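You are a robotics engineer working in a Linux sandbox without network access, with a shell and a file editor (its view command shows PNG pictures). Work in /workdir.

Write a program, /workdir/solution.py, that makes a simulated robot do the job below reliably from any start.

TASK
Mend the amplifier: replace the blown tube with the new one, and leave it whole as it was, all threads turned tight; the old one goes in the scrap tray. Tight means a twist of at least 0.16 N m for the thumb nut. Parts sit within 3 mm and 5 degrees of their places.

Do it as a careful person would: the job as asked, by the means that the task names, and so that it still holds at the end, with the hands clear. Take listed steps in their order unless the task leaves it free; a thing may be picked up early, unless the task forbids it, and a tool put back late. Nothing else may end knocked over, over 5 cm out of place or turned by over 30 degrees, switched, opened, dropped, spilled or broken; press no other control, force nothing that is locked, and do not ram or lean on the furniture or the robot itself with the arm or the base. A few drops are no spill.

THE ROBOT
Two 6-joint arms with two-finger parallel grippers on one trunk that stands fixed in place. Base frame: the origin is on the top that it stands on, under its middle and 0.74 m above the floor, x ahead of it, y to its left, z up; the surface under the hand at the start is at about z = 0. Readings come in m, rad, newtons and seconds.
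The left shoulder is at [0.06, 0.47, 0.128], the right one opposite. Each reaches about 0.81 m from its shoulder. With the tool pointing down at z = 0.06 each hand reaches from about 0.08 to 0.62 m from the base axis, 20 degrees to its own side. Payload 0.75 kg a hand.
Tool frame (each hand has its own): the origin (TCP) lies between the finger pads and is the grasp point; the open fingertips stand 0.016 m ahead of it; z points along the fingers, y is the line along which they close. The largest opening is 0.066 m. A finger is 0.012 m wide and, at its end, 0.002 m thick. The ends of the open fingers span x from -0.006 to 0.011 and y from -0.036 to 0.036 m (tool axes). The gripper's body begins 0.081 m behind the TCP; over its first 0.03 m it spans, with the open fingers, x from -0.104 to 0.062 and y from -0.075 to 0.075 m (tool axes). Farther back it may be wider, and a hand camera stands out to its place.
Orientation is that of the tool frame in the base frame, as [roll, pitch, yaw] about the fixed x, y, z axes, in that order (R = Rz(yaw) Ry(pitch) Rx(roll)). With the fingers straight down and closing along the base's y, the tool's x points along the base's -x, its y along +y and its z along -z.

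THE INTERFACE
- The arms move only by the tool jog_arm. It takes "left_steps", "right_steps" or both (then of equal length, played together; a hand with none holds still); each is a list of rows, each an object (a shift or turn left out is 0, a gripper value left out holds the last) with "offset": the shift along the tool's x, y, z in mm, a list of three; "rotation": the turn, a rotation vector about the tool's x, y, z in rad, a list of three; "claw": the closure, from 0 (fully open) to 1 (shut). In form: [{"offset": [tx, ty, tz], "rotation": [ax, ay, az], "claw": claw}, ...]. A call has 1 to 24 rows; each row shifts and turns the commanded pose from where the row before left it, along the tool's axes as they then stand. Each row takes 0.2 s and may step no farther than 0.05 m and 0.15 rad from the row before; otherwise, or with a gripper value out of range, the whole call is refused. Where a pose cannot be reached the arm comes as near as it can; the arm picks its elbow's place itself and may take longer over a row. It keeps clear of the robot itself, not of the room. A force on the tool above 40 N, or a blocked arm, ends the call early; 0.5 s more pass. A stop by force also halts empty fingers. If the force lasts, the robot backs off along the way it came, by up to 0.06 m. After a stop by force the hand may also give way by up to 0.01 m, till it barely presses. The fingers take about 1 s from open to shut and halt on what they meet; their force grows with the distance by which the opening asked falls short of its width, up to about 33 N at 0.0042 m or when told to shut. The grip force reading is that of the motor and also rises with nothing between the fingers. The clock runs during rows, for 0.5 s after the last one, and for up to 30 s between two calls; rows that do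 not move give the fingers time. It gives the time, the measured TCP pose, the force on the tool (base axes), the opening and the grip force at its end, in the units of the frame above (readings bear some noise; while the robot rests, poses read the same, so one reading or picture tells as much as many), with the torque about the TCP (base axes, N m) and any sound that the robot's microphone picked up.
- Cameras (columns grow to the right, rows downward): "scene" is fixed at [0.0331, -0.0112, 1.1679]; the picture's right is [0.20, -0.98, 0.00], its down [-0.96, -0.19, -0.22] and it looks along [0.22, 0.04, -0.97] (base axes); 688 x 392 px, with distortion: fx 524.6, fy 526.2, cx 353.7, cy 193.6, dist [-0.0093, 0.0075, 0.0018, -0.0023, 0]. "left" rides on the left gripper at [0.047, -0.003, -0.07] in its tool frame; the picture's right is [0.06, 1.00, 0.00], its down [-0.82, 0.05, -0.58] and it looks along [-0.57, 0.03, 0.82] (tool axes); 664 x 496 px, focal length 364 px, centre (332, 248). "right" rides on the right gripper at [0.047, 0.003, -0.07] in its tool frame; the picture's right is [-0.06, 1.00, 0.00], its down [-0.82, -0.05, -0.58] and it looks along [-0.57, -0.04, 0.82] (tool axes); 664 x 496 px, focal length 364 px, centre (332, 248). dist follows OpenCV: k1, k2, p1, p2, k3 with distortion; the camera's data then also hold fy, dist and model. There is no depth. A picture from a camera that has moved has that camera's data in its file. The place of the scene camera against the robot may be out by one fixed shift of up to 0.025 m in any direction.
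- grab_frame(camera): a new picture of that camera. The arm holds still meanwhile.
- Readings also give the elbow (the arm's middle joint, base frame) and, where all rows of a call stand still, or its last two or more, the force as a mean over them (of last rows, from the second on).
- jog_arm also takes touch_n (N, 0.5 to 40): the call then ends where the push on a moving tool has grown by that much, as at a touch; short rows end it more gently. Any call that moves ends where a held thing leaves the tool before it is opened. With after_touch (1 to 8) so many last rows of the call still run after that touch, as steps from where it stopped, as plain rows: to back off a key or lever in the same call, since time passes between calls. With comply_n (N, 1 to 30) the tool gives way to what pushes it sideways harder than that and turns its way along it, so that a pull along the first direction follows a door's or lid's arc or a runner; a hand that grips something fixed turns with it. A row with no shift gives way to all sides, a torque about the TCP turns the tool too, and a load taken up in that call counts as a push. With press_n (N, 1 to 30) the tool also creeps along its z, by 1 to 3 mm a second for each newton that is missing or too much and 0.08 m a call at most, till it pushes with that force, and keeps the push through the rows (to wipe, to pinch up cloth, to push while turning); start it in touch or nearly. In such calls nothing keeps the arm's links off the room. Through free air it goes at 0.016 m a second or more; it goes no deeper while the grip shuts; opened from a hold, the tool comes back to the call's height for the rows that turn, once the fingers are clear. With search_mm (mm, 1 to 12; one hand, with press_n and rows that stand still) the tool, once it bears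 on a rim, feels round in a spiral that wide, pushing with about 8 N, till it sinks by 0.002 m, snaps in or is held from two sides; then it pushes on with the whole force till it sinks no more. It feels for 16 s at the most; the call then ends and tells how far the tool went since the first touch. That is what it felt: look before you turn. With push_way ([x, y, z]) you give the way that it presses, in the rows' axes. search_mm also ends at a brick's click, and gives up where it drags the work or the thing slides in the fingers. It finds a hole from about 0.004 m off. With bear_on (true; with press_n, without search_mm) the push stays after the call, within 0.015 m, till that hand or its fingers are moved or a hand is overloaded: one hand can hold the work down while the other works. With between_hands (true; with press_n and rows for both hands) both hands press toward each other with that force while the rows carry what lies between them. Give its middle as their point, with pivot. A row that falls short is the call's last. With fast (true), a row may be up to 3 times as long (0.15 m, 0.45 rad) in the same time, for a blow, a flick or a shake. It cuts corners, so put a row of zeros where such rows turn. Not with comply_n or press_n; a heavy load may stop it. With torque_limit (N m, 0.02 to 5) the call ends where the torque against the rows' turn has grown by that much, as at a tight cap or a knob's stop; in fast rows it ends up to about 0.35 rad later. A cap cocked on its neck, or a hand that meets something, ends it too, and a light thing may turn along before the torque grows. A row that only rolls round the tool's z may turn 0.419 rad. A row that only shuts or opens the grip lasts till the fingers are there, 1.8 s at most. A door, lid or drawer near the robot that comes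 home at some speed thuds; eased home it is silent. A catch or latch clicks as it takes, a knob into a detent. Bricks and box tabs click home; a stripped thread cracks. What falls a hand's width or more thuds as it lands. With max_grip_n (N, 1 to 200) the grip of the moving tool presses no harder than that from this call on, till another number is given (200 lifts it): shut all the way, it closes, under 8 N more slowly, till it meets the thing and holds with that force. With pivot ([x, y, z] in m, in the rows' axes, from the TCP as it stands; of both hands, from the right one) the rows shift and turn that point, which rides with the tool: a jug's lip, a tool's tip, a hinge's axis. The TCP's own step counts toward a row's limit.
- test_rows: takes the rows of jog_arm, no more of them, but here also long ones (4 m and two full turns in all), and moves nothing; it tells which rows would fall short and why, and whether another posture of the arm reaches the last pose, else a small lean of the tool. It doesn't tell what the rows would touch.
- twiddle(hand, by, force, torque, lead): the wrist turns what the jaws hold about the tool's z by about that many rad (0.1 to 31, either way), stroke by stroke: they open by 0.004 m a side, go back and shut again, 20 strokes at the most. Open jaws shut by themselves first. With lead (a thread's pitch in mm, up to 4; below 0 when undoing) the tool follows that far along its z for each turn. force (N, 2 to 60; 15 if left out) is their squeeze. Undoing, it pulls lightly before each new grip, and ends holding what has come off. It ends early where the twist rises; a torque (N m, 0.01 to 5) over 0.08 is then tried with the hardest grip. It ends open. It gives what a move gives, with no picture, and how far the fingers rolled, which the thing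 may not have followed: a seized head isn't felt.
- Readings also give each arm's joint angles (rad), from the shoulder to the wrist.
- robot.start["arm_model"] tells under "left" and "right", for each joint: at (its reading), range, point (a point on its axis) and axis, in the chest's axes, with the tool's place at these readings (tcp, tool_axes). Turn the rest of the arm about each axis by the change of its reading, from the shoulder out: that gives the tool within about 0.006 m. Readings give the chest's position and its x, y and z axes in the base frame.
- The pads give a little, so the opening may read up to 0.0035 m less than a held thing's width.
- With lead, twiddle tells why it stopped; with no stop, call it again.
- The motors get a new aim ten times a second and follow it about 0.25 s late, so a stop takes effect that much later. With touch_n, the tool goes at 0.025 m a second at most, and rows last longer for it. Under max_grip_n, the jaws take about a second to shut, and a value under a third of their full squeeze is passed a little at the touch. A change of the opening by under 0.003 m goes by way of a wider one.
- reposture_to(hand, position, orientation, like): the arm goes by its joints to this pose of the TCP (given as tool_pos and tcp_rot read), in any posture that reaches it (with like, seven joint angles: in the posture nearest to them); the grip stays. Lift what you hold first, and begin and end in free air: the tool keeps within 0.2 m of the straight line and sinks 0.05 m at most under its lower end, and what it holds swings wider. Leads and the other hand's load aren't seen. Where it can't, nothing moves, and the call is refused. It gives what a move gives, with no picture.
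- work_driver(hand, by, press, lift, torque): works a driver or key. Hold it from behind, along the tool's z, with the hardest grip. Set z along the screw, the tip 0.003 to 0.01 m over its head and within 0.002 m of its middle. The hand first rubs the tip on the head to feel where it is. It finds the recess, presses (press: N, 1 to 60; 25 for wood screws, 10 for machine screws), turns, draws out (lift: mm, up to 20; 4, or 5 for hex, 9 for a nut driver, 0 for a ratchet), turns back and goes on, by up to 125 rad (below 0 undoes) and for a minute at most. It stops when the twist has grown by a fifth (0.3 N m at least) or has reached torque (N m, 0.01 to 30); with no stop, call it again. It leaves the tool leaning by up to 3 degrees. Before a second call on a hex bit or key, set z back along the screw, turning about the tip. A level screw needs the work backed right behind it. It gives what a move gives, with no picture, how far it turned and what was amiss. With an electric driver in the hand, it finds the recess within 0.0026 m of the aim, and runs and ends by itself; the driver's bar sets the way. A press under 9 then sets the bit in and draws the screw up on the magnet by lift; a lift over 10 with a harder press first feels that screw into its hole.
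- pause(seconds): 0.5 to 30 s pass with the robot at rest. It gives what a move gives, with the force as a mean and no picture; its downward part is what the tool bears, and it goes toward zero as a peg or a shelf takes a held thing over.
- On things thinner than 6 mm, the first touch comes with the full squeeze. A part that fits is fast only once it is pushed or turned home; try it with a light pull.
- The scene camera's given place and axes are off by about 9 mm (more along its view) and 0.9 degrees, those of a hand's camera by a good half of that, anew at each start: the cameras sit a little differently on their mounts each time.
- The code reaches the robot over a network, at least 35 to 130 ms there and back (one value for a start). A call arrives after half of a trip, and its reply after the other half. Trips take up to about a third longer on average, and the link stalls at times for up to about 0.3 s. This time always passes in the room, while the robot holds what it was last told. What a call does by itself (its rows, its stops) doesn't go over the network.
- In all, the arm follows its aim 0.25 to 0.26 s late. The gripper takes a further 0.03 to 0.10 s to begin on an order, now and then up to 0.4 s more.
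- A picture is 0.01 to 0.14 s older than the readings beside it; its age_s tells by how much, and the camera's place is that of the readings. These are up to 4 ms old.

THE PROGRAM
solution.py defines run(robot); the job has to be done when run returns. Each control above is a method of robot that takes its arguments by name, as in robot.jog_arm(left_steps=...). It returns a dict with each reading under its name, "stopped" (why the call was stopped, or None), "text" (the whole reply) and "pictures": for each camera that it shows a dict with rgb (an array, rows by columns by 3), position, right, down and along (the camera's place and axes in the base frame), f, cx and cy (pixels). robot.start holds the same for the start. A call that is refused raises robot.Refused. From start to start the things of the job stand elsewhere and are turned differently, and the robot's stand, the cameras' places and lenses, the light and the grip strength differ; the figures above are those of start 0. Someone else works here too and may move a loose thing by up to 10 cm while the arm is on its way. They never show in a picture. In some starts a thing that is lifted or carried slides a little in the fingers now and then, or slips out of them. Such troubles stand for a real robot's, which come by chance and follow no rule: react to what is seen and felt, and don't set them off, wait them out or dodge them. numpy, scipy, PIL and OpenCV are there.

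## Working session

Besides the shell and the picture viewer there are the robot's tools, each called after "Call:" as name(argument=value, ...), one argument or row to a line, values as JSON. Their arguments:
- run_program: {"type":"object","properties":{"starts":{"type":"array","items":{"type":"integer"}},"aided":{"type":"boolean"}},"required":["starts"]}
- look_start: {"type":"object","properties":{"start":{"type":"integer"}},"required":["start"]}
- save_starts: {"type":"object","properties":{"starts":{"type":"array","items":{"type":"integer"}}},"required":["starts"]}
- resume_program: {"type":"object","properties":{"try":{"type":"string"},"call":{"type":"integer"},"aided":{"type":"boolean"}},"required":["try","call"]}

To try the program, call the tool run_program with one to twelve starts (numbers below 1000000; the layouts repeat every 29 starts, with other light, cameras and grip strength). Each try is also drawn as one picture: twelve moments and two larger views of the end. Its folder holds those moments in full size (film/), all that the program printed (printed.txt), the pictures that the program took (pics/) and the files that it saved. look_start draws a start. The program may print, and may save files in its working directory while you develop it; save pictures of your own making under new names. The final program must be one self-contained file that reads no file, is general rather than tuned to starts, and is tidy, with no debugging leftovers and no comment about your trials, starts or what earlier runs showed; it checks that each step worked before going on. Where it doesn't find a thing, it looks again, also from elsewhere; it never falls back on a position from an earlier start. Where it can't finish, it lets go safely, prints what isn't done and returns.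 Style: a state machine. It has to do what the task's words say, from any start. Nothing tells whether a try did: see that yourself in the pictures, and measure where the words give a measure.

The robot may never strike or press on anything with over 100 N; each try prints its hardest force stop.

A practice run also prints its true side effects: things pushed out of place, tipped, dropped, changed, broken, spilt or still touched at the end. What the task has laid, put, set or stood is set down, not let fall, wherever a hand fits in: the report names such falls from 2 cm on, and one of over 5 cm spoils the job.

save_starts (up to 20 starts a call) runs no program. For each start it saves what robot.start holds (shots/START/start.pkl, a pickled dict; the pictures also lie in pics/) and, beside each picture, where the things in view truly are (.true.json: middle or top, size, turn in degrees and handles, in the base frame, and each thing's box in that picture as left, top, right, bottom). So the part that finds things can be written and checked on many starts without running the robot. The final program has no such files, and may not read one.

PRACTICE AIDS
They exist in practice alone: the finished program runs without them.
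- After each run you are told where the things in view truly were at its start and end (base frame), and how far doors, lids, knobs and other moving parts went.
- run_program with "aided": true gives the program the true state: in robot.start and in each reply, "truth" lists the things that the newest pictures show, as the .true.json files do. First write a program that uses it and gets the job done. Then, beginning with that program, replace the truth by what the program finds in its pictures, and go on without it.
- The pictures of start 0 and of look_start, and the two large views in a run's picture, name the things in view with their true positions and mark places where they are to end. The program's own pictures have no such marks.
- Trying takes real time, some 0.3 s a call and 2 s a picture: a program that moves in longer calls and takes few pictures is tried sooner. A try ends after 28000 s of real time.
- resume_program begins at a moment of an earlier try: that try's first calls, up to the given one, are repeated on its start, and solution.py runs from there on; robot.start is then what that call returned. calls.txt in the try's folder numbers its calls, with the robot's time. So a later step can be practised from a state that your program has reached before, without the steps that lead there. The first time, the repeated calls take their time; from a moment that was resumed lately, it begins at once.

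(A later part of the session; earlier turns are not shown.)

Call:
run_program(
  starts=[150,143,209,218,219,220,223,225,226,227,228,214],
  aided=true,
)

```text
start 150: the program ran to its end; ended at 801 s after 412 calls; force stops 0; side effects: none; picture: runs/025_start150/film.png
truly, at the start (base frame, m): tube cage middle [0.297, -0.23, 0.123], turned -90.0 degrees; rectifier tube middle [0.297, -0.286, 0.102], turned -90.0 degrees; new tube middle [0.031, -0.108, 0.043], turned 119.0 degrees; thumb nut middle [0.297, -0.104, 0.068], turned -90.0 degrees; thumb nut middle [0.297, -0.356, 0.068], turned -90.0 degrees; blown tube middle [0.297, -0.23, 0.102], turned -90.0 degrees; scrap tray inside top [0.392, 0.005, 0.004], turned -90.0 degrees; tuner washer middle [0.338, 0.395, 0.016], turned 90.0 degrees; bass tuner middle [0.365, 0.537, 0.027], turned -90.0 degrees; peg board middle [0.357, 0.415, 0.01], turned -90.0 degrees; tuner nut middle [0.376, 0.395, 0.012], turned 90.0 degrees; tuner washer middle [0.338, 0.355, 0.016], turned 90.0 degrees; bass tuner middle [0.365, 0.591, 0.027], turned -90.0 degrees; tuner nut middle [0.376, 0.355, 0.012], turned 90.0 degrees; bass neck middle [0.467, 0.416, 0.016], turned -90.0 degrees; bass tuner middle [0.365, 0.645, 0.027], turned -90.0 degrees
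truly, at the end (base frame, m): tube cage middle [0.297, -0.229, 0.123], turned -90.0 degrees; rectifier tube middle [0.297, -0.285, 0.102], turned -90.0 degrees; new tube middle [0.297, -0.229, 0.102], turned -90.0 degrees; thumb nut middle [0.297, -0.103, 0.067], turned 160.0 degrees; thumb nut middle [0.297, -0.355, 0.067], turned -95.0 degrees; blown tube middle [0.398, 0.003, 0.02], turned -88.0 degrees; scrap tray inside top [0.392, 0.005, 0.004], turned -90.0 degrees; tuner washer middle [0.338, 0.395, 0.016], turned 90.0 degrees; bass tuner middle [0.365, 0.537, 0.027], turned -90.0 degrees; tuner washer middle [0.338, 0.355, 0.016], turned 90.0 degrees; peg board middle [0.357, 0.415, 0.01], turned -90.0 degrees; tuner nut middle [0.376, 0.395, 0.012], turned 90.0 degrees; bass tuner middle [0.365, 0.591, 0.027], turned -90.0 degrees; tuner nut middle [0.376, 0.355, 0.012], turned 90.0 degrees; bass tuner middle [0.365, 0.645, 0.027], turned -90.0 degrees; tube amplifier middle [0.33, -0.229, 0.062], turned -90.0 degrees
The amplifier is mended and the blown tube is in the scrap tray.

start 143: the program ran to its end; ended at 1005 s after 541 calls; force stops 0; side effects: none; picture: runs/025_start143/film.png
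truly, at the start (base frame, m): tube cage middle [0.247, -0.08, 0.123], turned -90.0 degrees; rectifier tube middle [0.247, -0.136, 0.102], turned -90.0 degrees; new tube middle [0.112, 0.212, 0.016], turned 154.0 degrees; thumb nut middle [0.247, 0.046, 0.068], turned -90.0 degrees; thumb nut middle [0.247, -0.206, 0.068], turned -90.0 degrees; blown tube middle [0.247, -0.08, 0.102], turned -90.0 degrees; scrap tray inside top [0.342, 0.155, 0.004], turned -90.0 degrees; tube amplifier middle [0.281, -0.08, 0.062], turned -90.0 degrees; tuner washer middle [0.288, 0.505, 0.016], turned 90.0 degrees; tuner nut middle [0.326, 0.505, 0.012], turned 90.0 degrees; tuner washer middle [0.288, 0.545, 0.016], turned 90.0 degrees; tuner nut middle [0.326, 0.545, 0.012], turned 90.0 degrees; peg board middle [0.307, 0.565, 0.01], turned -90.0 degrees; bass neck middle [0.417, 0.566, 0.016], turned -90.0 degrees; bass tuner middle [0.315, 0.687, 0.027], turned -90.0 degrees; amplifier leaflet middle [0.563, -0.121, 0.133], turned -94.0 degrees
truly, at the end (base frame, m): tube cage middle [0.247, -0.079, 0.123], turned -90.0 degrees; rectifier tube middle [0.247, -0.136, 0.102], turned -90.0 degrees; new tube middle [0.247, -0.08, 0.102], turned -89.0 degrees; thumb nut middle [0.247, 0.046, 0.067], turned -113.0 degrees; thumb nut middle [0.247, -0.206, 0.067], turned -116.0 degrees; blown tube middle [0.326, 0.153, 0.02], turned -75.0 degrees; scrap tray inside top [0.342, 0.155, 0.004], turned -90.0 degrees; tuner nut middle [0.326, 0.505, 0.012], turned 90.0 degrees; peg board middle [0.307, 0.565, 0.01], turned -90.0 degrees; gold pole piece middle [0.249, -0.666, 0.017], turned 90.0 degrees; silver pole piece middle [0.285, -0.666, 0.017], turned 90.0 degrees; bass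 neck middle [0.417, 0.566, 0.016], turned -90.0 degrees; bass tuner middle [0.315, 0.687, 0.027], turned -90.0 degrees; pole holder middle [0.267, -0.73, 0.007], turned -90.0 degrees; bass tuner middle [0.315, 0.741, 0.027], turned -90.0 degrees; cream bobbin middle [0.372, -0.74, 0.007], turned -90.0 degrees
The amplifier is mended and the blown tube is in the scrap tray.

start 209: the program ran to its end; ended at 79 s after 74 calls; force stops 0; side effects: none; picture: runs/025_start209/film.png
truly, at the start (base frame, m): tube cage middle [0.247, -0.08, 0.123], turned -90.0 degrees; rectifier tube middle [0.247, -0.136, 0.102], turned -90.0 degrees; new tube middle [0.115, 0.267, 0.043], turned -148.0 degrees; thumb nut middle [0.247, 0.046, 0.068], turned -90.0 degrees; thumb nut middle [0.247, -0.206, 0.068], turned -90.0 degrees; blown tube middle [0.247, -0.08, 0.102], turned -90.0 degrees; scrap tray inside top [0.342, 0.155, 0.004], turned -90.0 degrees; tube amplifier middle [0.281, -0.08, 0.062], turned -90.0 degrees; tube rest middle [0.197, 0.145, 0.01], turned -90.0 degrees; scrap tray middle [0.342, 0.155, 0.016], turned -90.0 degrees; amplifier leaflet middle [0.537, -0.194, 0.133], turned -91.0 degrees
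truly, at the end (base frame, m): tube cage middle [0.247, -0.08, 0.123], turned -90.0 degrees; new tube middle [0.115, 0.267, 0.043], turned -148.0 degrees; thumb nut middle [0.247, 0.046, 0.068], turned -90.0 degrees; thumb nut middle [0.247, -0.206, 0.068], turned -90.0 degrees; blown tube middle [0.247, -0.08, 0.102], turned -90.0 degrees; scrap tray inside top [0.342, 0.155, 0.004], turned -90.0 degrees; tuner nut middle [0.326, 0.505, 0.012], turned 90.0 degrees; tuner nut middle [0.326, 0.545, 0.012], turned 90.0 degrees; peg board middle [0.307, 0.565, 0.01], turned -90.0 degrees; gold pole piece middle [0.249, -0.666, 0.017], turned 90.0 degrees; silver pole piece middle [0.285, -0.666, 0.017], turned 90.0 degrees; bass neck middle [0.417, 0.566, 0.016], turned -90.0 degrees; bass tuner middle [0.315, 0.687, 0.027], turned -90.0 degrees; pole holder middle [0.267, -0.73, 0.007], turned -90.0 degrees; bass tuner middle [0.315, 0.741, 0.027], turned -90.0 degrees; cream bobbin middle [0.372, -0.74, 0.007], turned -90.0 degrees
Stopped because the step survey keeps failing.
Not done: taking off the left thumb nut.
Not done: taking off the right thumb nut.
Not done: taking off the cage.
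Not done: scrapping the blown tube.
Not done: fitting the new tube.

start 218: the program ran to its end; ended at 819 s after 440 calls; force stops 0; side effects: none; picture: runs/025_start218/film.png
truly, at the start (base frame, m): tube cage middle [0.247, -0.08, 0.123], turned -90.0 degrees; rectifier tube middle [0.247, -0.136, 0.102], turned -90.0 degrees; new tube middle [0.136, 0.22, 0.043], turned -58.0 degrees; thumb nut middle [0.247, 0.046, 0.068], turned -90.0 degrees; blown tube middle [0.247, -0.08, 0.102], turned -90.0 degrees; scrap tray inside top [0.342, 0.155, 0.004], turned -90.0 degrees; tube amplifier middle [0.281, -0.08, 0.062], turned -90.0 degrees; tube rest middle [0.197, 0.145, 0.01], turned -90.0 degrees; scrap tray middle [0.342, 0.155, 0.016], turned -90.0 degrees; amplifier leaflet middle [0.541, -0.191, 0.133], turned -83.0 degrees
truly, at the end (base frame, m): tube cage middle [0.248, -0.079, 0.123], turned -90.0 degrees; rectifier tube middle [0.247, -0.136, 0.102], turned -90.0 degrees; new tube middle [0.247, -0.08, 0.102], turned -90.0 degrees; thumb nut middle [0.247, 0.046, 0.067], turned -139.0 degrees; blown tube middle [0.352, 0.155, 0.02], turned -76.0 degrees; scrap tray inside top [0.342, 0.155, 0.004], turned -90.0 degrees; gold pole piece middle [0.249, -0.666, 0.017], turned 90.0 degrees; silver pole piece middle [0.285, -0.666, 0.017], turned 90.0 degrees; bass neck middle [0.417, 0.566, 0.016], turned -90.0 degrees; pole holder middle [0.267, -0.73, 0.007], turned -90.0 degrees; cream bobbin middle [0.372, -0.74, 0.007], turned -90.0 degrees; tube rest middle [0.197, 0.145, 0.01], turned -90.0 degrees; bass neck leaflet middle [0.591, 0.56, 0.133], turned -90.0 degrees; scrap tray middle [0.342, 0.155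, 0.016], turned -90.0 degrees; black bobbin middle [0.432, -0.74, 0.007], turned -90.0 degrees
The amplifier is mended and the blown tube is in the scrap tray.

start 219: the program ran to its end; ended at 958 s after 541 calls; force stops 0; side effects: none; picture: runs/025_start219/film.png
truly, at the start (base frame, m): tube cage middle [0.197, -0.18, 0.123], turned -90.0 degrees; new tube middle [0.132, 0.146, 0.043], turned 164.0 degrees; thumb nut middle [0.197, -0.306, 0.068], turned -90.0 degrees; tuner nut middle [0.276, 0.445, 0.012], turned 90.0 degrees; tuner washer middle [0.238, 0.445, 0.016], turned 90.0 degrees; bass neck middle [0.367, 0.466, 0.016], turned -90.0 degrees; tuner nut middle [0.276, 0.405, 0.012], turned 90.0 degrees; tuner washer middle [0.238, 0.405, 0.016], turned 90.0 degrees; tube amplifier middle [0.231, -0.18, 0.062], turned -90.0 degrees; peg board middle [0.257, 0.465, 0.01], turned -90.0 degrees; bass neck leaflet middle [0.541, 0.46, 0.133], turned -90.0 degrees; bass tuner middle [0.265, 0.587, 0.027], turned -90.0 degrees; amplifier leaflet middle [0.511, -0.302, 0.133], turned -84.0 degrees; bass tuner middle [0.265, 0.641, 0.027], turned -90.0 degrees; bass tuner middle [0.265, 0.695, 0.027], turned -90.0 degrees
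truly, at the end (base frame, m): tube cage middle [0.197, -0.179, 0.123], turned -90.0 degrees; thumb nut middle [0.197, -0.054, 0.067], turned 114.0 degrees; thumb nut middle [0.197, -0.306, 0.067], turned -92.0 degrees; tuner nut middle [0.276, 0.445, 0.012], turned 90.0 degrees; peg board middle [0.257, 0.465, 0.01], turned -90.0 degrees; tuner nut middle [0.276, 0.405, 0.012], turned 90.0 degrees; bass tuner middle [0.265, 0.587, 0.027], turned -90.0 degrees; bass neck middle [0.367, 0.466, 0.016], turned -90.0 degrees; bass tuner middle [0.265, 0.641, 0.027], turned -90.0 degrees; bass tuner middle [0.265, 0.695, 0.027], turned -90.0 degrees; bass neck leaflet middle [0.541, 0.46, 0.133], turned -90.0 degrees; tube amplifier middle [0.231, -0.18, 0.062], turned -90.0 degrees; amplifier leaflet middle [0.511, -0.302, 0.133], turned -84.0 degrees; bass tuner middle [0.265, 0.749, 0.027], turned -90.0 degrees; pole holder middle [0.217, -0.83, 0.007], turned -90.0 degrees
The amplifier is mended and the blown tube is in the scrap tray.

start 220: the program ran to its end; ended at 853 s after 459 calls; force stops 0; side effects: none; picture: runs/025_start220/film.png
truly, at the start (base frame, m): tube cage middle [0.147, -0.08, 0.123], turned -90.0 degrees; rectifier tube middle [0.147, -0.136, 0.102], turned -90.0 degrees; new tube middle [0.197, 0.253, 0.043], turned -21.0 degrees; thumb nut middle [0.147, 0.046, 0.068], turned -90.0 degrees; thumb nut middle [0.147, -0.206, 0.068], turned -90.0 degrees; blown tube middle [0.147, -0.08, 0.102], turned -90.0 degrees; scrap tray inside top [0.242, 0.155, 0.004], turned -90.0 degrees; tube amplifier middle [0.181, -0.08, 0.062], turned -90.0 degrees; scrap tray middle [0.242, 0.155, 0.016], turned -90.0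 degrees; amplifier leaflet middle [0.466, -0.028, 0.133], turned -88.0 degrees; tube rest middle [0.097, 0.145, 0.01], turned -90.0 degrees
truly, at the end (base frame, m): tube cage middle [0.147, -0.079, 0.123], turned -90.0 degrees; rectifier tube middle [0.147, -0.136, 0.102], turned -90.0 degrees; new tube middle [0.147, -0.08, 0.102], turned -91.0 degrees; thumb nut middle [0.147, 0.046, 0.067], turned -130.0 degrees; thumb nut middle [0.147, -0.206, 0.067], turned -91.0 degrees; blown tube middle [0.238, 0.15, 0.02], turned -75.0 degrees; scrap tray inside top [0.242, 0.155, 0.004], turned -90.0 degrees; bass neck middle [0.317, 0.566, 0.016], turned -90.0 degrees; silver pole piece middle [0.185, -0.666, 0.017], turned 90.0 degrees; gold pole piece middle [0.149, -0.666, 0.017], turned 90.0 degrees; bass neck leaflet middle [0.49, 0.56, 0.133], turned -90.0 degrees; pole holder middle [0.167, -0.73, 0.007], turned -90.0 degrees; cream bobbin middle [0.272, -0.74, 0.007], turned -90.0 degrees; black bobbin middle [0.332, -0.74, 0.007], turned -90.0 degrees; scrap tray middle [0.242, 0.155, 0.016], turned -90.0 degrees; tube rest middle [0.097, 0.145, 0.01], turned -90.0 degrees
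The amplifier is mended and the blown tube is in the scrap tray.

start 223: the program ran to its end; ended at 911 s after 474 calls; force stops 0; side effects: none; picture: runs/025_start223/film.png
truly, at the start (base frame, m): tube cage middle [0.247, -0.18, 0.123], turned -90.0 degrees; rectifier tube middle [0.247, -0.236, 0.102], turned -90.0 degrees; new tube middle [0.087, -0.024, 0.043], turned 45.0 degrees; thumb nut middle [0.247, -0.054, 0.068], turned -90.0 degrees; thumb nut middle [0.247, -0.306, 0.068], turned -90.0 degrees; blown tube middle [0.247, -0.18, 0.102], turned -90.0 degrees; tuner washer middle [0.288, 0.445, 0.016], turned 90.0 degrees; tuner nut middle [0.326, 0.445, 0.012], turned 90.0 degrees; tuner washer middle [0.288, 0.405, 0.016], turned 90.0 degrees; peg board middle [0.307, 0.465, 0.01], turned -90.0 degrees; tuner nut middle [0.326, 0.405, 0.012], turned 90.0 degrees; bass neck middle [0.417, 0.466, 0.016], turned -90.0 degrees; bass tuner middle [0.315, 0.587, 0.027], turned -90.0 degrees; tube amplifier middle [0.281, -0.18, 0.062], turned -90.0 degrees; bass tuner middle [0.315, 0.641, 0.027], turned -90.0 degrees; amplifier leaflet middle [0.545, -0.319, 0.133], turned -90.0 degrees
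truly, at the end (base frame, m): tube cage middle [0.247, -0.179, 0.123], turned -90.0 degrees; rectifier tube middle [0.247, -0.236, 0.102], turned -90.0 degrees; new tube middle [0.247, -0.18, 0.102], turned -88.0 degrees; thumb nut middle [0.247, -0.054, 0.067], turned 134.0 degrees; thumb nut middle [0.247, -0.306, 0.067], turned -85.0 degrees; blown tube middle [0.339, 0.054, 0.02], turned -87.0 degrees; tuner washer middle [0.288, 0.445, 0.016], turned 90.0 degrees; tuner washer middle [0.288, 0.405, 0.016], turned 90.0 degrees; peg board middle [0.307, 0.465, 0.01], turned -90.0 degrees; tuner nut middle [0.326, 0.445, 0.012], turned 90.0 degrees; tuner nut middle [0.326, 0.405, 0.012], turned 90.0 degrees; bass neck middle [0.417, 0.466, 0.016], turned -90.0 degrees; tube amplifier middle [0.281, -0.18, 0.062], turned -90.0 degrees; amplifier leaflet middle [0.545, -0.319, 0.133], turned -90.0 degrees; silver pole piece middle [0.285, -0.766, 0.017], turned 90.0 degrees; bass neck leaflet middle [0.591, 0.46, 0.133], turned -90.0 degrees
The amplifier is mended and the blown tube is in the scrap tray.

start 225: the program ran to its end; ended at 823 s after 440 calls; force stops 0; side effects: none; picture: runs/025_start225/film.png
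truly, at the start (base frame, m): tube cage middle [0.147, -0.08, 0.123], turned -90.0 degrees; new tube middle [0.095, 0.251, 0.043], turned 166.0 degrees; thumb nut middle [0.147, 0.046, 0.068], turned -90.0 degrees; thumb nut middle [0.147, -0.206, 0.068], turned -90.0 degrees; scrap tray inside top [0.242, 0.155, 0.004], turned -90.0 degrees; amplifier leaflet middle [0.419, -0.138, 0.133], turned -80.0 degrees; tube amplifier middle [0.181, -0.08, 0.062], turned -90.0 degrees; bass neck leaflet middle [0.49, 0.56, 0.133], turned -90.0 degrees; tuner nut middle [0.226, 0.505, 0.012], turned 90.0 degrees; tuner nut middle [0.226, 0.545, 0.012], turned 90.0 degrees; tuner washer middle [0.188, 0.505, 0.016], turned 90.0 degrees; bass neck middle [0.317, 0.566, 0.016], turned -90.0 degrees; tuner washer middle [0.188, 0.545, 0.016], turned 90.0 degrees; peg board middle [0.207, 0.565, 0.01], turned -90.0 degrees; bass tuner middle [0.215, 0.687, 0.027], turned -90.0 degrees; bass tuner middle [0.215, 0.741, 0.027], turned -90.0 degrees
truly, at the end (base frame, m): tube cage middle [0.147, -0.079, 0.123], turned -90.0 degrees; thumb nut middle [0.147, 0.046, 0.067], turned -123.0 degrees; thumb nut middle [0.147, -0.206, 0.067], turned -92.0 degrees; blown tube middle [0.237, 0.157, 0.02], turned -73.0 degrees; scrap tray inside top [0.242, 0.155, 0.004], turned -90.0 degrees; tuner washer middle [0.188, 0.505, 0.016], turned 90.0 degrees; tuner nut middle [0.226, 0.505, 0.012], turned 90.0 degrees; tuner washer middle [0.188, 0.545, 0.016], turned 90.0 degrees; tuner nut middle [0.226, 0.545, 0.012], turned 90.0 degrees; peg board middle [0.207, 0.565, 0.01], turned -90.0 degrees; bass neck middle [0.317, 0.566, 0.016], turned -90.0 degrees; silver pole piece middle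 [0.185, -0.666, 0.017], turned 90.0 degrees; bass neck leaflet middle [0.49, 0.56, 0.133], turned -90.0 degrees; bass tuner middle [0.215, 0.687, 0.027], turned -90.0 degrees; pole holder middle [0.167, -0.73, 0.007], turned -90.0 degrees; cream bobbin middle [0.272, -0.74, 0.007], turned -90.0 degrees
The amplifier is mended and the blown tube is in the scrap tray.

start 226: the program ran to its end; ended at 821 s after 439 calls; force stops 0; side effects: none; picture: runs/025_start226/film.png
truly, at the start (base frame, m): tube cage middle [0.247, -0.18, 0.123], turned -90.0 degrees; rectifier tube middle [0.247, -0.236, 0.102], turned -90.0 degrees; new tube middle [0.122, 0.033, 0.043], turned 84.0 degrees; thumb nut middle [0.247, -0.054, 0.068], turned -90.0 degrees; thumb nut middle [0.247, -0.306, 0.068], turned -90.0 degrees; blown tube middle [0.247, -0.18, 0.102], turned -90.0 degrees; scrap tray inside top [0.342, 0.055, 0.004], turned -90.0 degrees; tuner washer middle [0.288, 0.445, 0.016], turned 90.0 degrees; tuner nut middle [0.326, 0.445, 0.012], turned 90.0 degrees; tuner washer middle [0.288, 0.405, 0.016], turned 90.0 degrees; peg board middle [0.307, 0.465, 0.01], turned -90.0 degrees; tuner nut middle [0.326, 0.405, 0.012], turned 90.0 degrees; bass neck middle [0.417, 0.466, 0.016], turned -90.0 degrees; bass tuner middle [0.315, 0.587, 0.027], turned -90.0 degrees; bass tuner middle [0.315, 0.641, 0.027], turned -90.0 degrees; bass neck leaflet middle [0.591, 0.46, 0.133], turned -90.0 degrees
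truly, at the end (base frame, m): tube cage middle [0.247, -0.18, 0.123], turned -90.0 degrees; rectifier tube middle [0.247, -0.236, 0.102], turned -90.0 degrees; new tube middle [0.247, -0.18, 0.102], turned -90.0 degrees; thumb nut middle [0.247, -0.054, 0.067], turned -113.0 degrees; thumb nut middle [0.247, -0.306, 0.067], turned -98.0 degrees; blown tube middle [0.339, 0.054, 0.02], turned -85.0 degrees; scrap tray inside top [0.342, 0.055, 0.004], turned -90.0 degrees; tuner washer middle [0.288, 0.405, 0.016], turned 90.0 degrees; peg board middle [0.307, 0.465, 0.01], turned -90.0 degrees; tuner nut middle [0.326, 0.405, 0.012], turned 90.0 degrees; bass neck middle [0.417, 0.466, 0.016], turned -90.0 degrees; tube amplifier middle [0.28, -0.18, 0.062], turned -90.0 degrees; silver pole piece middle [0.285, -0.766, 0.017], turned 90.0 degrees; bass neck leaflet middle [0.591, 0.46, 0.133], turned -90.0 degrees
The amplifier is mended and the blown tube is in the scrap tray.

start 227: the program ran to its end; ended at 1006 s after 532 calls; force stops 0; side effects: none; picture: runs/025_start227/film.png
truly, at the start (base frame, m): tube cage middle [0.147, -0.08, 0.123], turned -90.0 degrees; rectifier tube middle [0.147, -0.136, 0.102], turned -90.0 degrees; new tube middle [0.06, 0.226, 0.043], turned -28.0 degrees; thumb nut middle [0.147, 0.046, 0.068], turned -90.0 degrees; thumb nut middle [0.147, -0.206, 0.068], turned -90.0 degrees; blown tube middle [0.147, -0.08, 0.102], turned -90.0 degrees; scrap tray inside top [0.242, 0.155, 0.004], turned -90.0 degrees; amplifier leaflet middle [0.445, 0.001, 0.133], turned -85.0 degrees; tube amplifier middle [0.181, -0.08, 0.062], turned -90.0 degrees; scrap tray middle [0.242, 0.155, 0.016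], turned -90.0 degrees; tube rest middle [0.097, 0.145, 0.01], turned -90.0 degrees
truly, at the end (base frame, m): tube cage middle [0.147, -0.08, 0.123], turned -90.0 degrees; rectifier tube middle [0.147, -0.136, 0.102], turned -90.0 degrees; new tube middle [0.147, -0.08, 0.102], turned -90.0 degrees; thumb nut middle [0.147, 0.046, 0.067], turned -137.0 degrees; thumb nut middle [0.147, -0.206, 0.067], turned -90.0 degrees; blown tube middle [0.235, 0.155, 0.02], turned -76.0 degrees; scrap tray inside top [0.242, 0.155, 0.004], turned -90.0 degrees; tuner washer middle [0.188, 0.505, 0.016], turned 90.0 degrees; tuner nut middle [0.226, 0.505, 0.012], turned 90.0 degrees; tuner washer middle [0.188, 0.545, 0.016], turned 90.0 degrees; tuner nut middle [0.226, 0.545, 0.012], turned 90.0 degrees; peg board middle [0.207, 0.565, 0.01], turned -90.0 degrees; bass neck middle [0.317, 0.566, 0.016], turned -90.0 degrees; silver pole piece middle [0.185, -0.666, 0.017], turned 90.0 degrees; bass tuner middle [0.215, 0.687, 0.027], turned -90.0 degrees; bass neck leaflet middle [0.49, 0.56, 0.133], turned -90.0 degrees
The amplifier is mended and the blown tube is in the scrap tray.

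start 228: the program ran to its end; ended at 848 s after 468 calls; force stops 0; side effects: none; picture: runs/025_start228/film.png
truly, at the start (base frame, m): tube cage middle [0.247, -0.08, 0.123], turned -90.0 degrees; new tube middle [0.097, 0.175, 0.043], turned 110.0 degrees; thumb nut middle [0.247, 0.046, 0.068], turned -90.0 degrees; thumb nut middle [0.247, -0.206, 0.068], turned -90.0 degrees; scrap tray inside top [0.342, 0.155, 0.004], turned -90.0 degrees; tube amplifier middle [0.281, -0.08, 0.062], turned -90.0 degrees; tuner washer middle [0.288, 0.505, 0.016], turned 90.0 degrees; tuner nut middle [0.326, 0.505, 0.012], turned 90.0 degrees; tuner washer middle [0.288, 0.545, 0.016], turned 90.0 degrees; tuner nut middle [0.326, 0.545, 0.012], turned 90.0 degrees; peg board middle [0.307, 0.565, 0.01], turned -90.0 degrees; bass neck middle [0.417, 0.566, 0.016], turned -90.0 degrees; bass tuner middle [0.315, 0.687, 0.027], turned -90.0 degrees; bass neck leaflet middle [0.591, 0.56, 0.133], turned -90.0 degrees; amplifier leaflet middle [0.571, -0.147, 0.133], turned -92.0 degrees; bass tuner middle [0.315, 0.741, 0.027], turned -90.0 degrees
truly, at the end (base frame, m): tube cage middle [0.247, -0.079, 0.123], turned -90.0 degrees; thumb nut middle [0.247, 0.046, 0.067], turned -111.0 degrees; thumb nut middle [0.247, -0.206, 0.067], turned -96.0 degrees; blown tube middle [0.35, 0.143, 0.02], turned -73.0 degrees; scrap tray inside top [0.342, 0.155, 0.004], turned -90.0 degrees; tuner washer middle [0.288, 0.505, 0.016], turned 90.0 degrees; peg board middle [0.307, 0.565, 0.01], turned -90.0 degrees; gold pole piece middle [0.249, -0.666, 0.017], turned 90.0 degrees; silver pole piece middle [0.285, -0.666, 0.017], turned 90.0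 degrees; bass neck middle [0.417, 0.566, 0.016], turned -90.0 degrees; pole holder middle [0.267, -0.73, 0.007], turned -90.0 degrees; bass tuner middle [0.315, 0.741, 0.027], turned -90.0 degrees; cream bobbin middle [0.372, -0.74, 0.007], turned -90.0 degrees; tube rest middle [0.197, 0.145, 0.01], turned -90.0 degrees; scrap tray middle [0.342, 0.155, 0.016], turned -90.0 degrees; bass neck leaflet middle [0.591, 0.56, 0.133], turned -90.0 degrees
The amplifier is mended and the blown tube is in the scrap tray.

start 214: the program ran to its end; ended at 962 s after 524 calls; force stops 1, the hardest at 40 N; side effects: none; picture: runs/025_start214/film.png
truly, at the start (base frame, m): tube cage middle [0.297, -0.23, 0.123], turned -90.0 degrees; rectifier tube middle [0.297, -0.286, 0.102], turned -90.0 degrees; new tube middle [0.082, -0.095, 0.043], turned 48.0 degrees; thumb nut middle [0.297, -0.104, 0.068], turned -90.0 degrees; thumb nut middle [0.297, -0.356, 0.068], turned -90.0 degrees; blown tube middle [0.297, -0.23, 0.102], turned -90.0 degrees; scrap tray inside top [0.392, 0.005, 0.004], turned -90.0 degrees; tube amplifier middle [0.331, -0.23, 0.062], turned -90.0 degrees; tuner washer middle [0.338, 0.395, 0.016], turned 90.0 degrees; bass tuner middle [0.365, 0.537, 0.027], turned -90.0 degrees; peg board middle [0.357, 0.415, 0.01], turned -90.0 degrees; tuner nut middle [0.376, 0.395, 0.012], turned 90.0 degrees; tuner washer middle [0.338, 0.355, 0.016], turned 90.0 degrees; bass tuner middle [0.365, 0.591, 0.027], turned -90.0 degrees; tuner nut middle [0.376, 0.355, 0.012], turned 90.0 degrees; bass neck middle [0.467, 0.416, 0.016], turned -90.0 degrees
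truly, at the end (base frame, m): tube cage middle [0.297, -0.23, 0.123], turned -90.0 degrees; rectifier tube middle [0.297, -0.286, 0.102], turned -90.0 degrees; new tube middle [0.297, -0.23, 0.102], turned -91.0 degrees; thumb nut middle [0.297, -0.104, 0.067], turned -105.0 degrees; thumb nut middle [0.297, -0.356, 0.067], turned -97.0 degrees; blown tube middle [0.397, 0.01, 0.02], turned -89.0 degrees; scrap tray inside top [0.392, 0.005, 0.004], turned -90.0 degrees; tube amplifier middle [0.33, -0.23, 0.062], turned -90.0 degrees; bass neck middle [0.467, 0.416, 0.016], turned -90.0 degrees; amplifier leaflet middle [0.585, -0.328, 0.133], turned -87.0 degrees; silver pole piece middle [0.335, -0.816, 0.017], turned 90.0 degrees
The amplifier is mended and the blown tube is in the scrap tray.
```

```bash
cd /workdir; tools/odd '025*' 2>&1 | cut -c1-220 | head -120
```

```text
143 | hand_over.nx1#201 plug_in.nx2#216 fit_cage.cx2#261 pick.rx2#314 find.rx1#327 pick.lx2#419 find.lx1#432 | FAIL#169n FAIL#171n FAIL#176n FAIL#178n !!#314pick.r(the right thumb nut left the fingers) !!#419pick.l(the l
150 | |  | noalign 4
209 | survey.Nx15#0 recover.Nx14#3 | !!#0survey.N(the amplifier is not in sight) !!#5survey.N(the amplifier is not in sight) !!#10survey.N(the amplifier is not in sight) !!#15survey.N(the amplifier is not in sight) !!#20
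214 | lift.lx2#45 set_aside.lx2#66 recover.lx2#76 wind.lx3#418 | !!#66set_aside.l( stop); the commanded pose is now the measured one) !!#429wind.l(e tool; the commanded pose is now the measured one)  | noalign 6
218 | find.bx1#167 pick.nx2#175 | FAIL#167b  | noalign 7
219 | set_aside.lx3#56 find.lx1#62 pick.lx3#69 pick.nx2#199 start.lx4#392 | !!#56set_aside.l(the left thumb nut left the fingers) FAIL#176s FAIL#176n  | noalign 9
220 | pick.nx2#176 |  | noalign 9
223 | pick.bx2#134 find.bx1#168 | FAIL#145s FAIL#168b FAIL#171b FAIL#175b FAIL#177b FAIL#179b +2 | noalign 11
225 | pick.nx2#174 |  | noalign 5
226 | plug_in.nx2#191 |  | noalign 5
227 | pick.cx3#115 set_aside.cx2#127 find.cx1#132 pick.nx2#197 plug_in.nx3#236 | !!#127set_aside.c(the cage left the fingers) FAIL#175s  | noalign 7
228 | pick.nx2#173 start.lx2#376 |  | noalign 7
```

```bash
cd /workdir && head -40 runs/025_start209/dev.txt | cut -c1-200; ls runs/025_start209 | head -30
```

```text
=== #0 survey None
#1   f1 f/overview 0.86 n18 chi0.7
#1   f7 overview/align 0.36 n36 chi0.4
#2 t4 l jog 13 | [220.3 472.3 326.9][-0.6 -0.3] hd 0.3 F[1 -1 2] Tz0.01 w66.0
#3 t8 r jog 13 | [218.5 -470.7 327.4][0.9 -0.2] hd -0.1 F[0 0 1] Tz-0.02 w66.0
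!!! TROUBLE the amplifier is not in sight
=== #3 recover None
#4 t9 l jog 1 | [219.9 472.3 326.9][-0.6 -0.2] hd 0.3 F[0 -1 -0] Tz0.03 w66.0
#5 t10 r jog 1 | [218.5 -470.7 327.4][0.9 -0.2] hd -0.1 F[2 0 2] Tz0.01 w66.0
=== #5 survey None
#6   f8 f/overview 0.91 n21 chi0.9
#7 t12 l jog 3 | [219.6 470.5 328.3][-0.6 0.4] hd 0.2 F[-0 0 -2] Tz-0.01 w66.0
#8 t13 r jog 3 | [219.1 -469.1 328.1][0.9 0.4] hd 0.2 F[-1 0 -2] Tz0.01 w66.0
!!! TROUBLE the amplifier is not in sight
=== #8 recover None
#9 t14 l jog 1 | [219.6 470.5 328.3][-0.6 0.4] hd 0.2 F[-0 1 -2] Tz-0.05 w66.0
#10 t14 r jog 1 | [219.2 -469.1 328.6][0.9 0.2] hd 0.2 F[-1 -1 -2] Tz0.01 w66.0
=== #10 survey None
#11   f14 f/overview 0.85 n17 chi0.2
#12 t17 l jog 3 | [219.9 470.7 331.1][0.1 -0.3] hd -0.2 F[1 1 1] Tz-0.01 w66.0
#13 t18 r jog 3 | [219.5 -469.3 329.4][0.1 0.1] hd 0.2 F[-0 -1 -2] Tz0.04 w66.0
!!! TROUBLE the amplifier is not in sight
=== #13 recover None
#14 t19 l jog 1 | [219.9 470.4 331.1][0.1 -0.3] hd -0.4 F[1 0 0] Tz-0.02 w66.0
#15 t19 r jog 1 | [220.0 -469.3 329.7][0.1 0.1] hd 0.2 F[-1 0 -1] Tz0.06 w66.0
=== #15 survey None
#16   f20 f/overview 0.85 n17 chi0.2
#17 t22 l jog 3 | [218.7 469.3 329.4][-0.1 0.3] hd 0.0 F[2 0 1] Tz-0.01 w66.0
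#18 t23 r jog 3 | [220.2 -470.1 330.2][0.1 -0.0] hd -0.1 F[-2 0 -1] Tz0.04 w66.0
!!! TROUBLE the amplifier is not in sight
=== #18 recover None
#19 t24 l jog 1 | [219.1 469.3 329.4][-0.1 0.2] hd 0.0 F[0 -0 1] Tz0.00 w66.0
#20 t24 r jog 1 | [220.2 -470.1 330.2][0.1 -0.0] hd -0.1 F[0 0 -2] Tz0.01 w66.0
=== #20 survey None
#21   f26 f/overview 0.85 n17 chi0.2
#22 t27 l jog 3 | [219.6 469.6 329.7][-0.1 0.2] hd 0.1 F[0 -0 -1] Tz0.00 w66.0
#23 t28 r jog 3 | [219.9 -470.1 331.1][-0.2 -0.3] hd -0.0 F[0 -0 1] Tz-0.02 w66.0
!!! TROUBLE the amplifier is not in sight
=== #23 recover None
#24 t29 l jog 1 | [219.6 469.6 329.7][-0.1 0.2] hd 0.1 F[-2 0 -2] Tz-0.01 w66.0
calls.txt
dev.pkl
dev.txt
film
film.png
fit001.jpg
fit007.jpg
fit008.jpg
fit014.jpg
fit020.jpg
fit026.jpg
fit032.jpg
fit038.jpg
fit044.jpg
fit050.jpg
fit056.jpg
fit062.jpg
fit068.jpg
fit074.jpg
fit080.jpg
log.pkl
pics
printed.txt
solution.py
```

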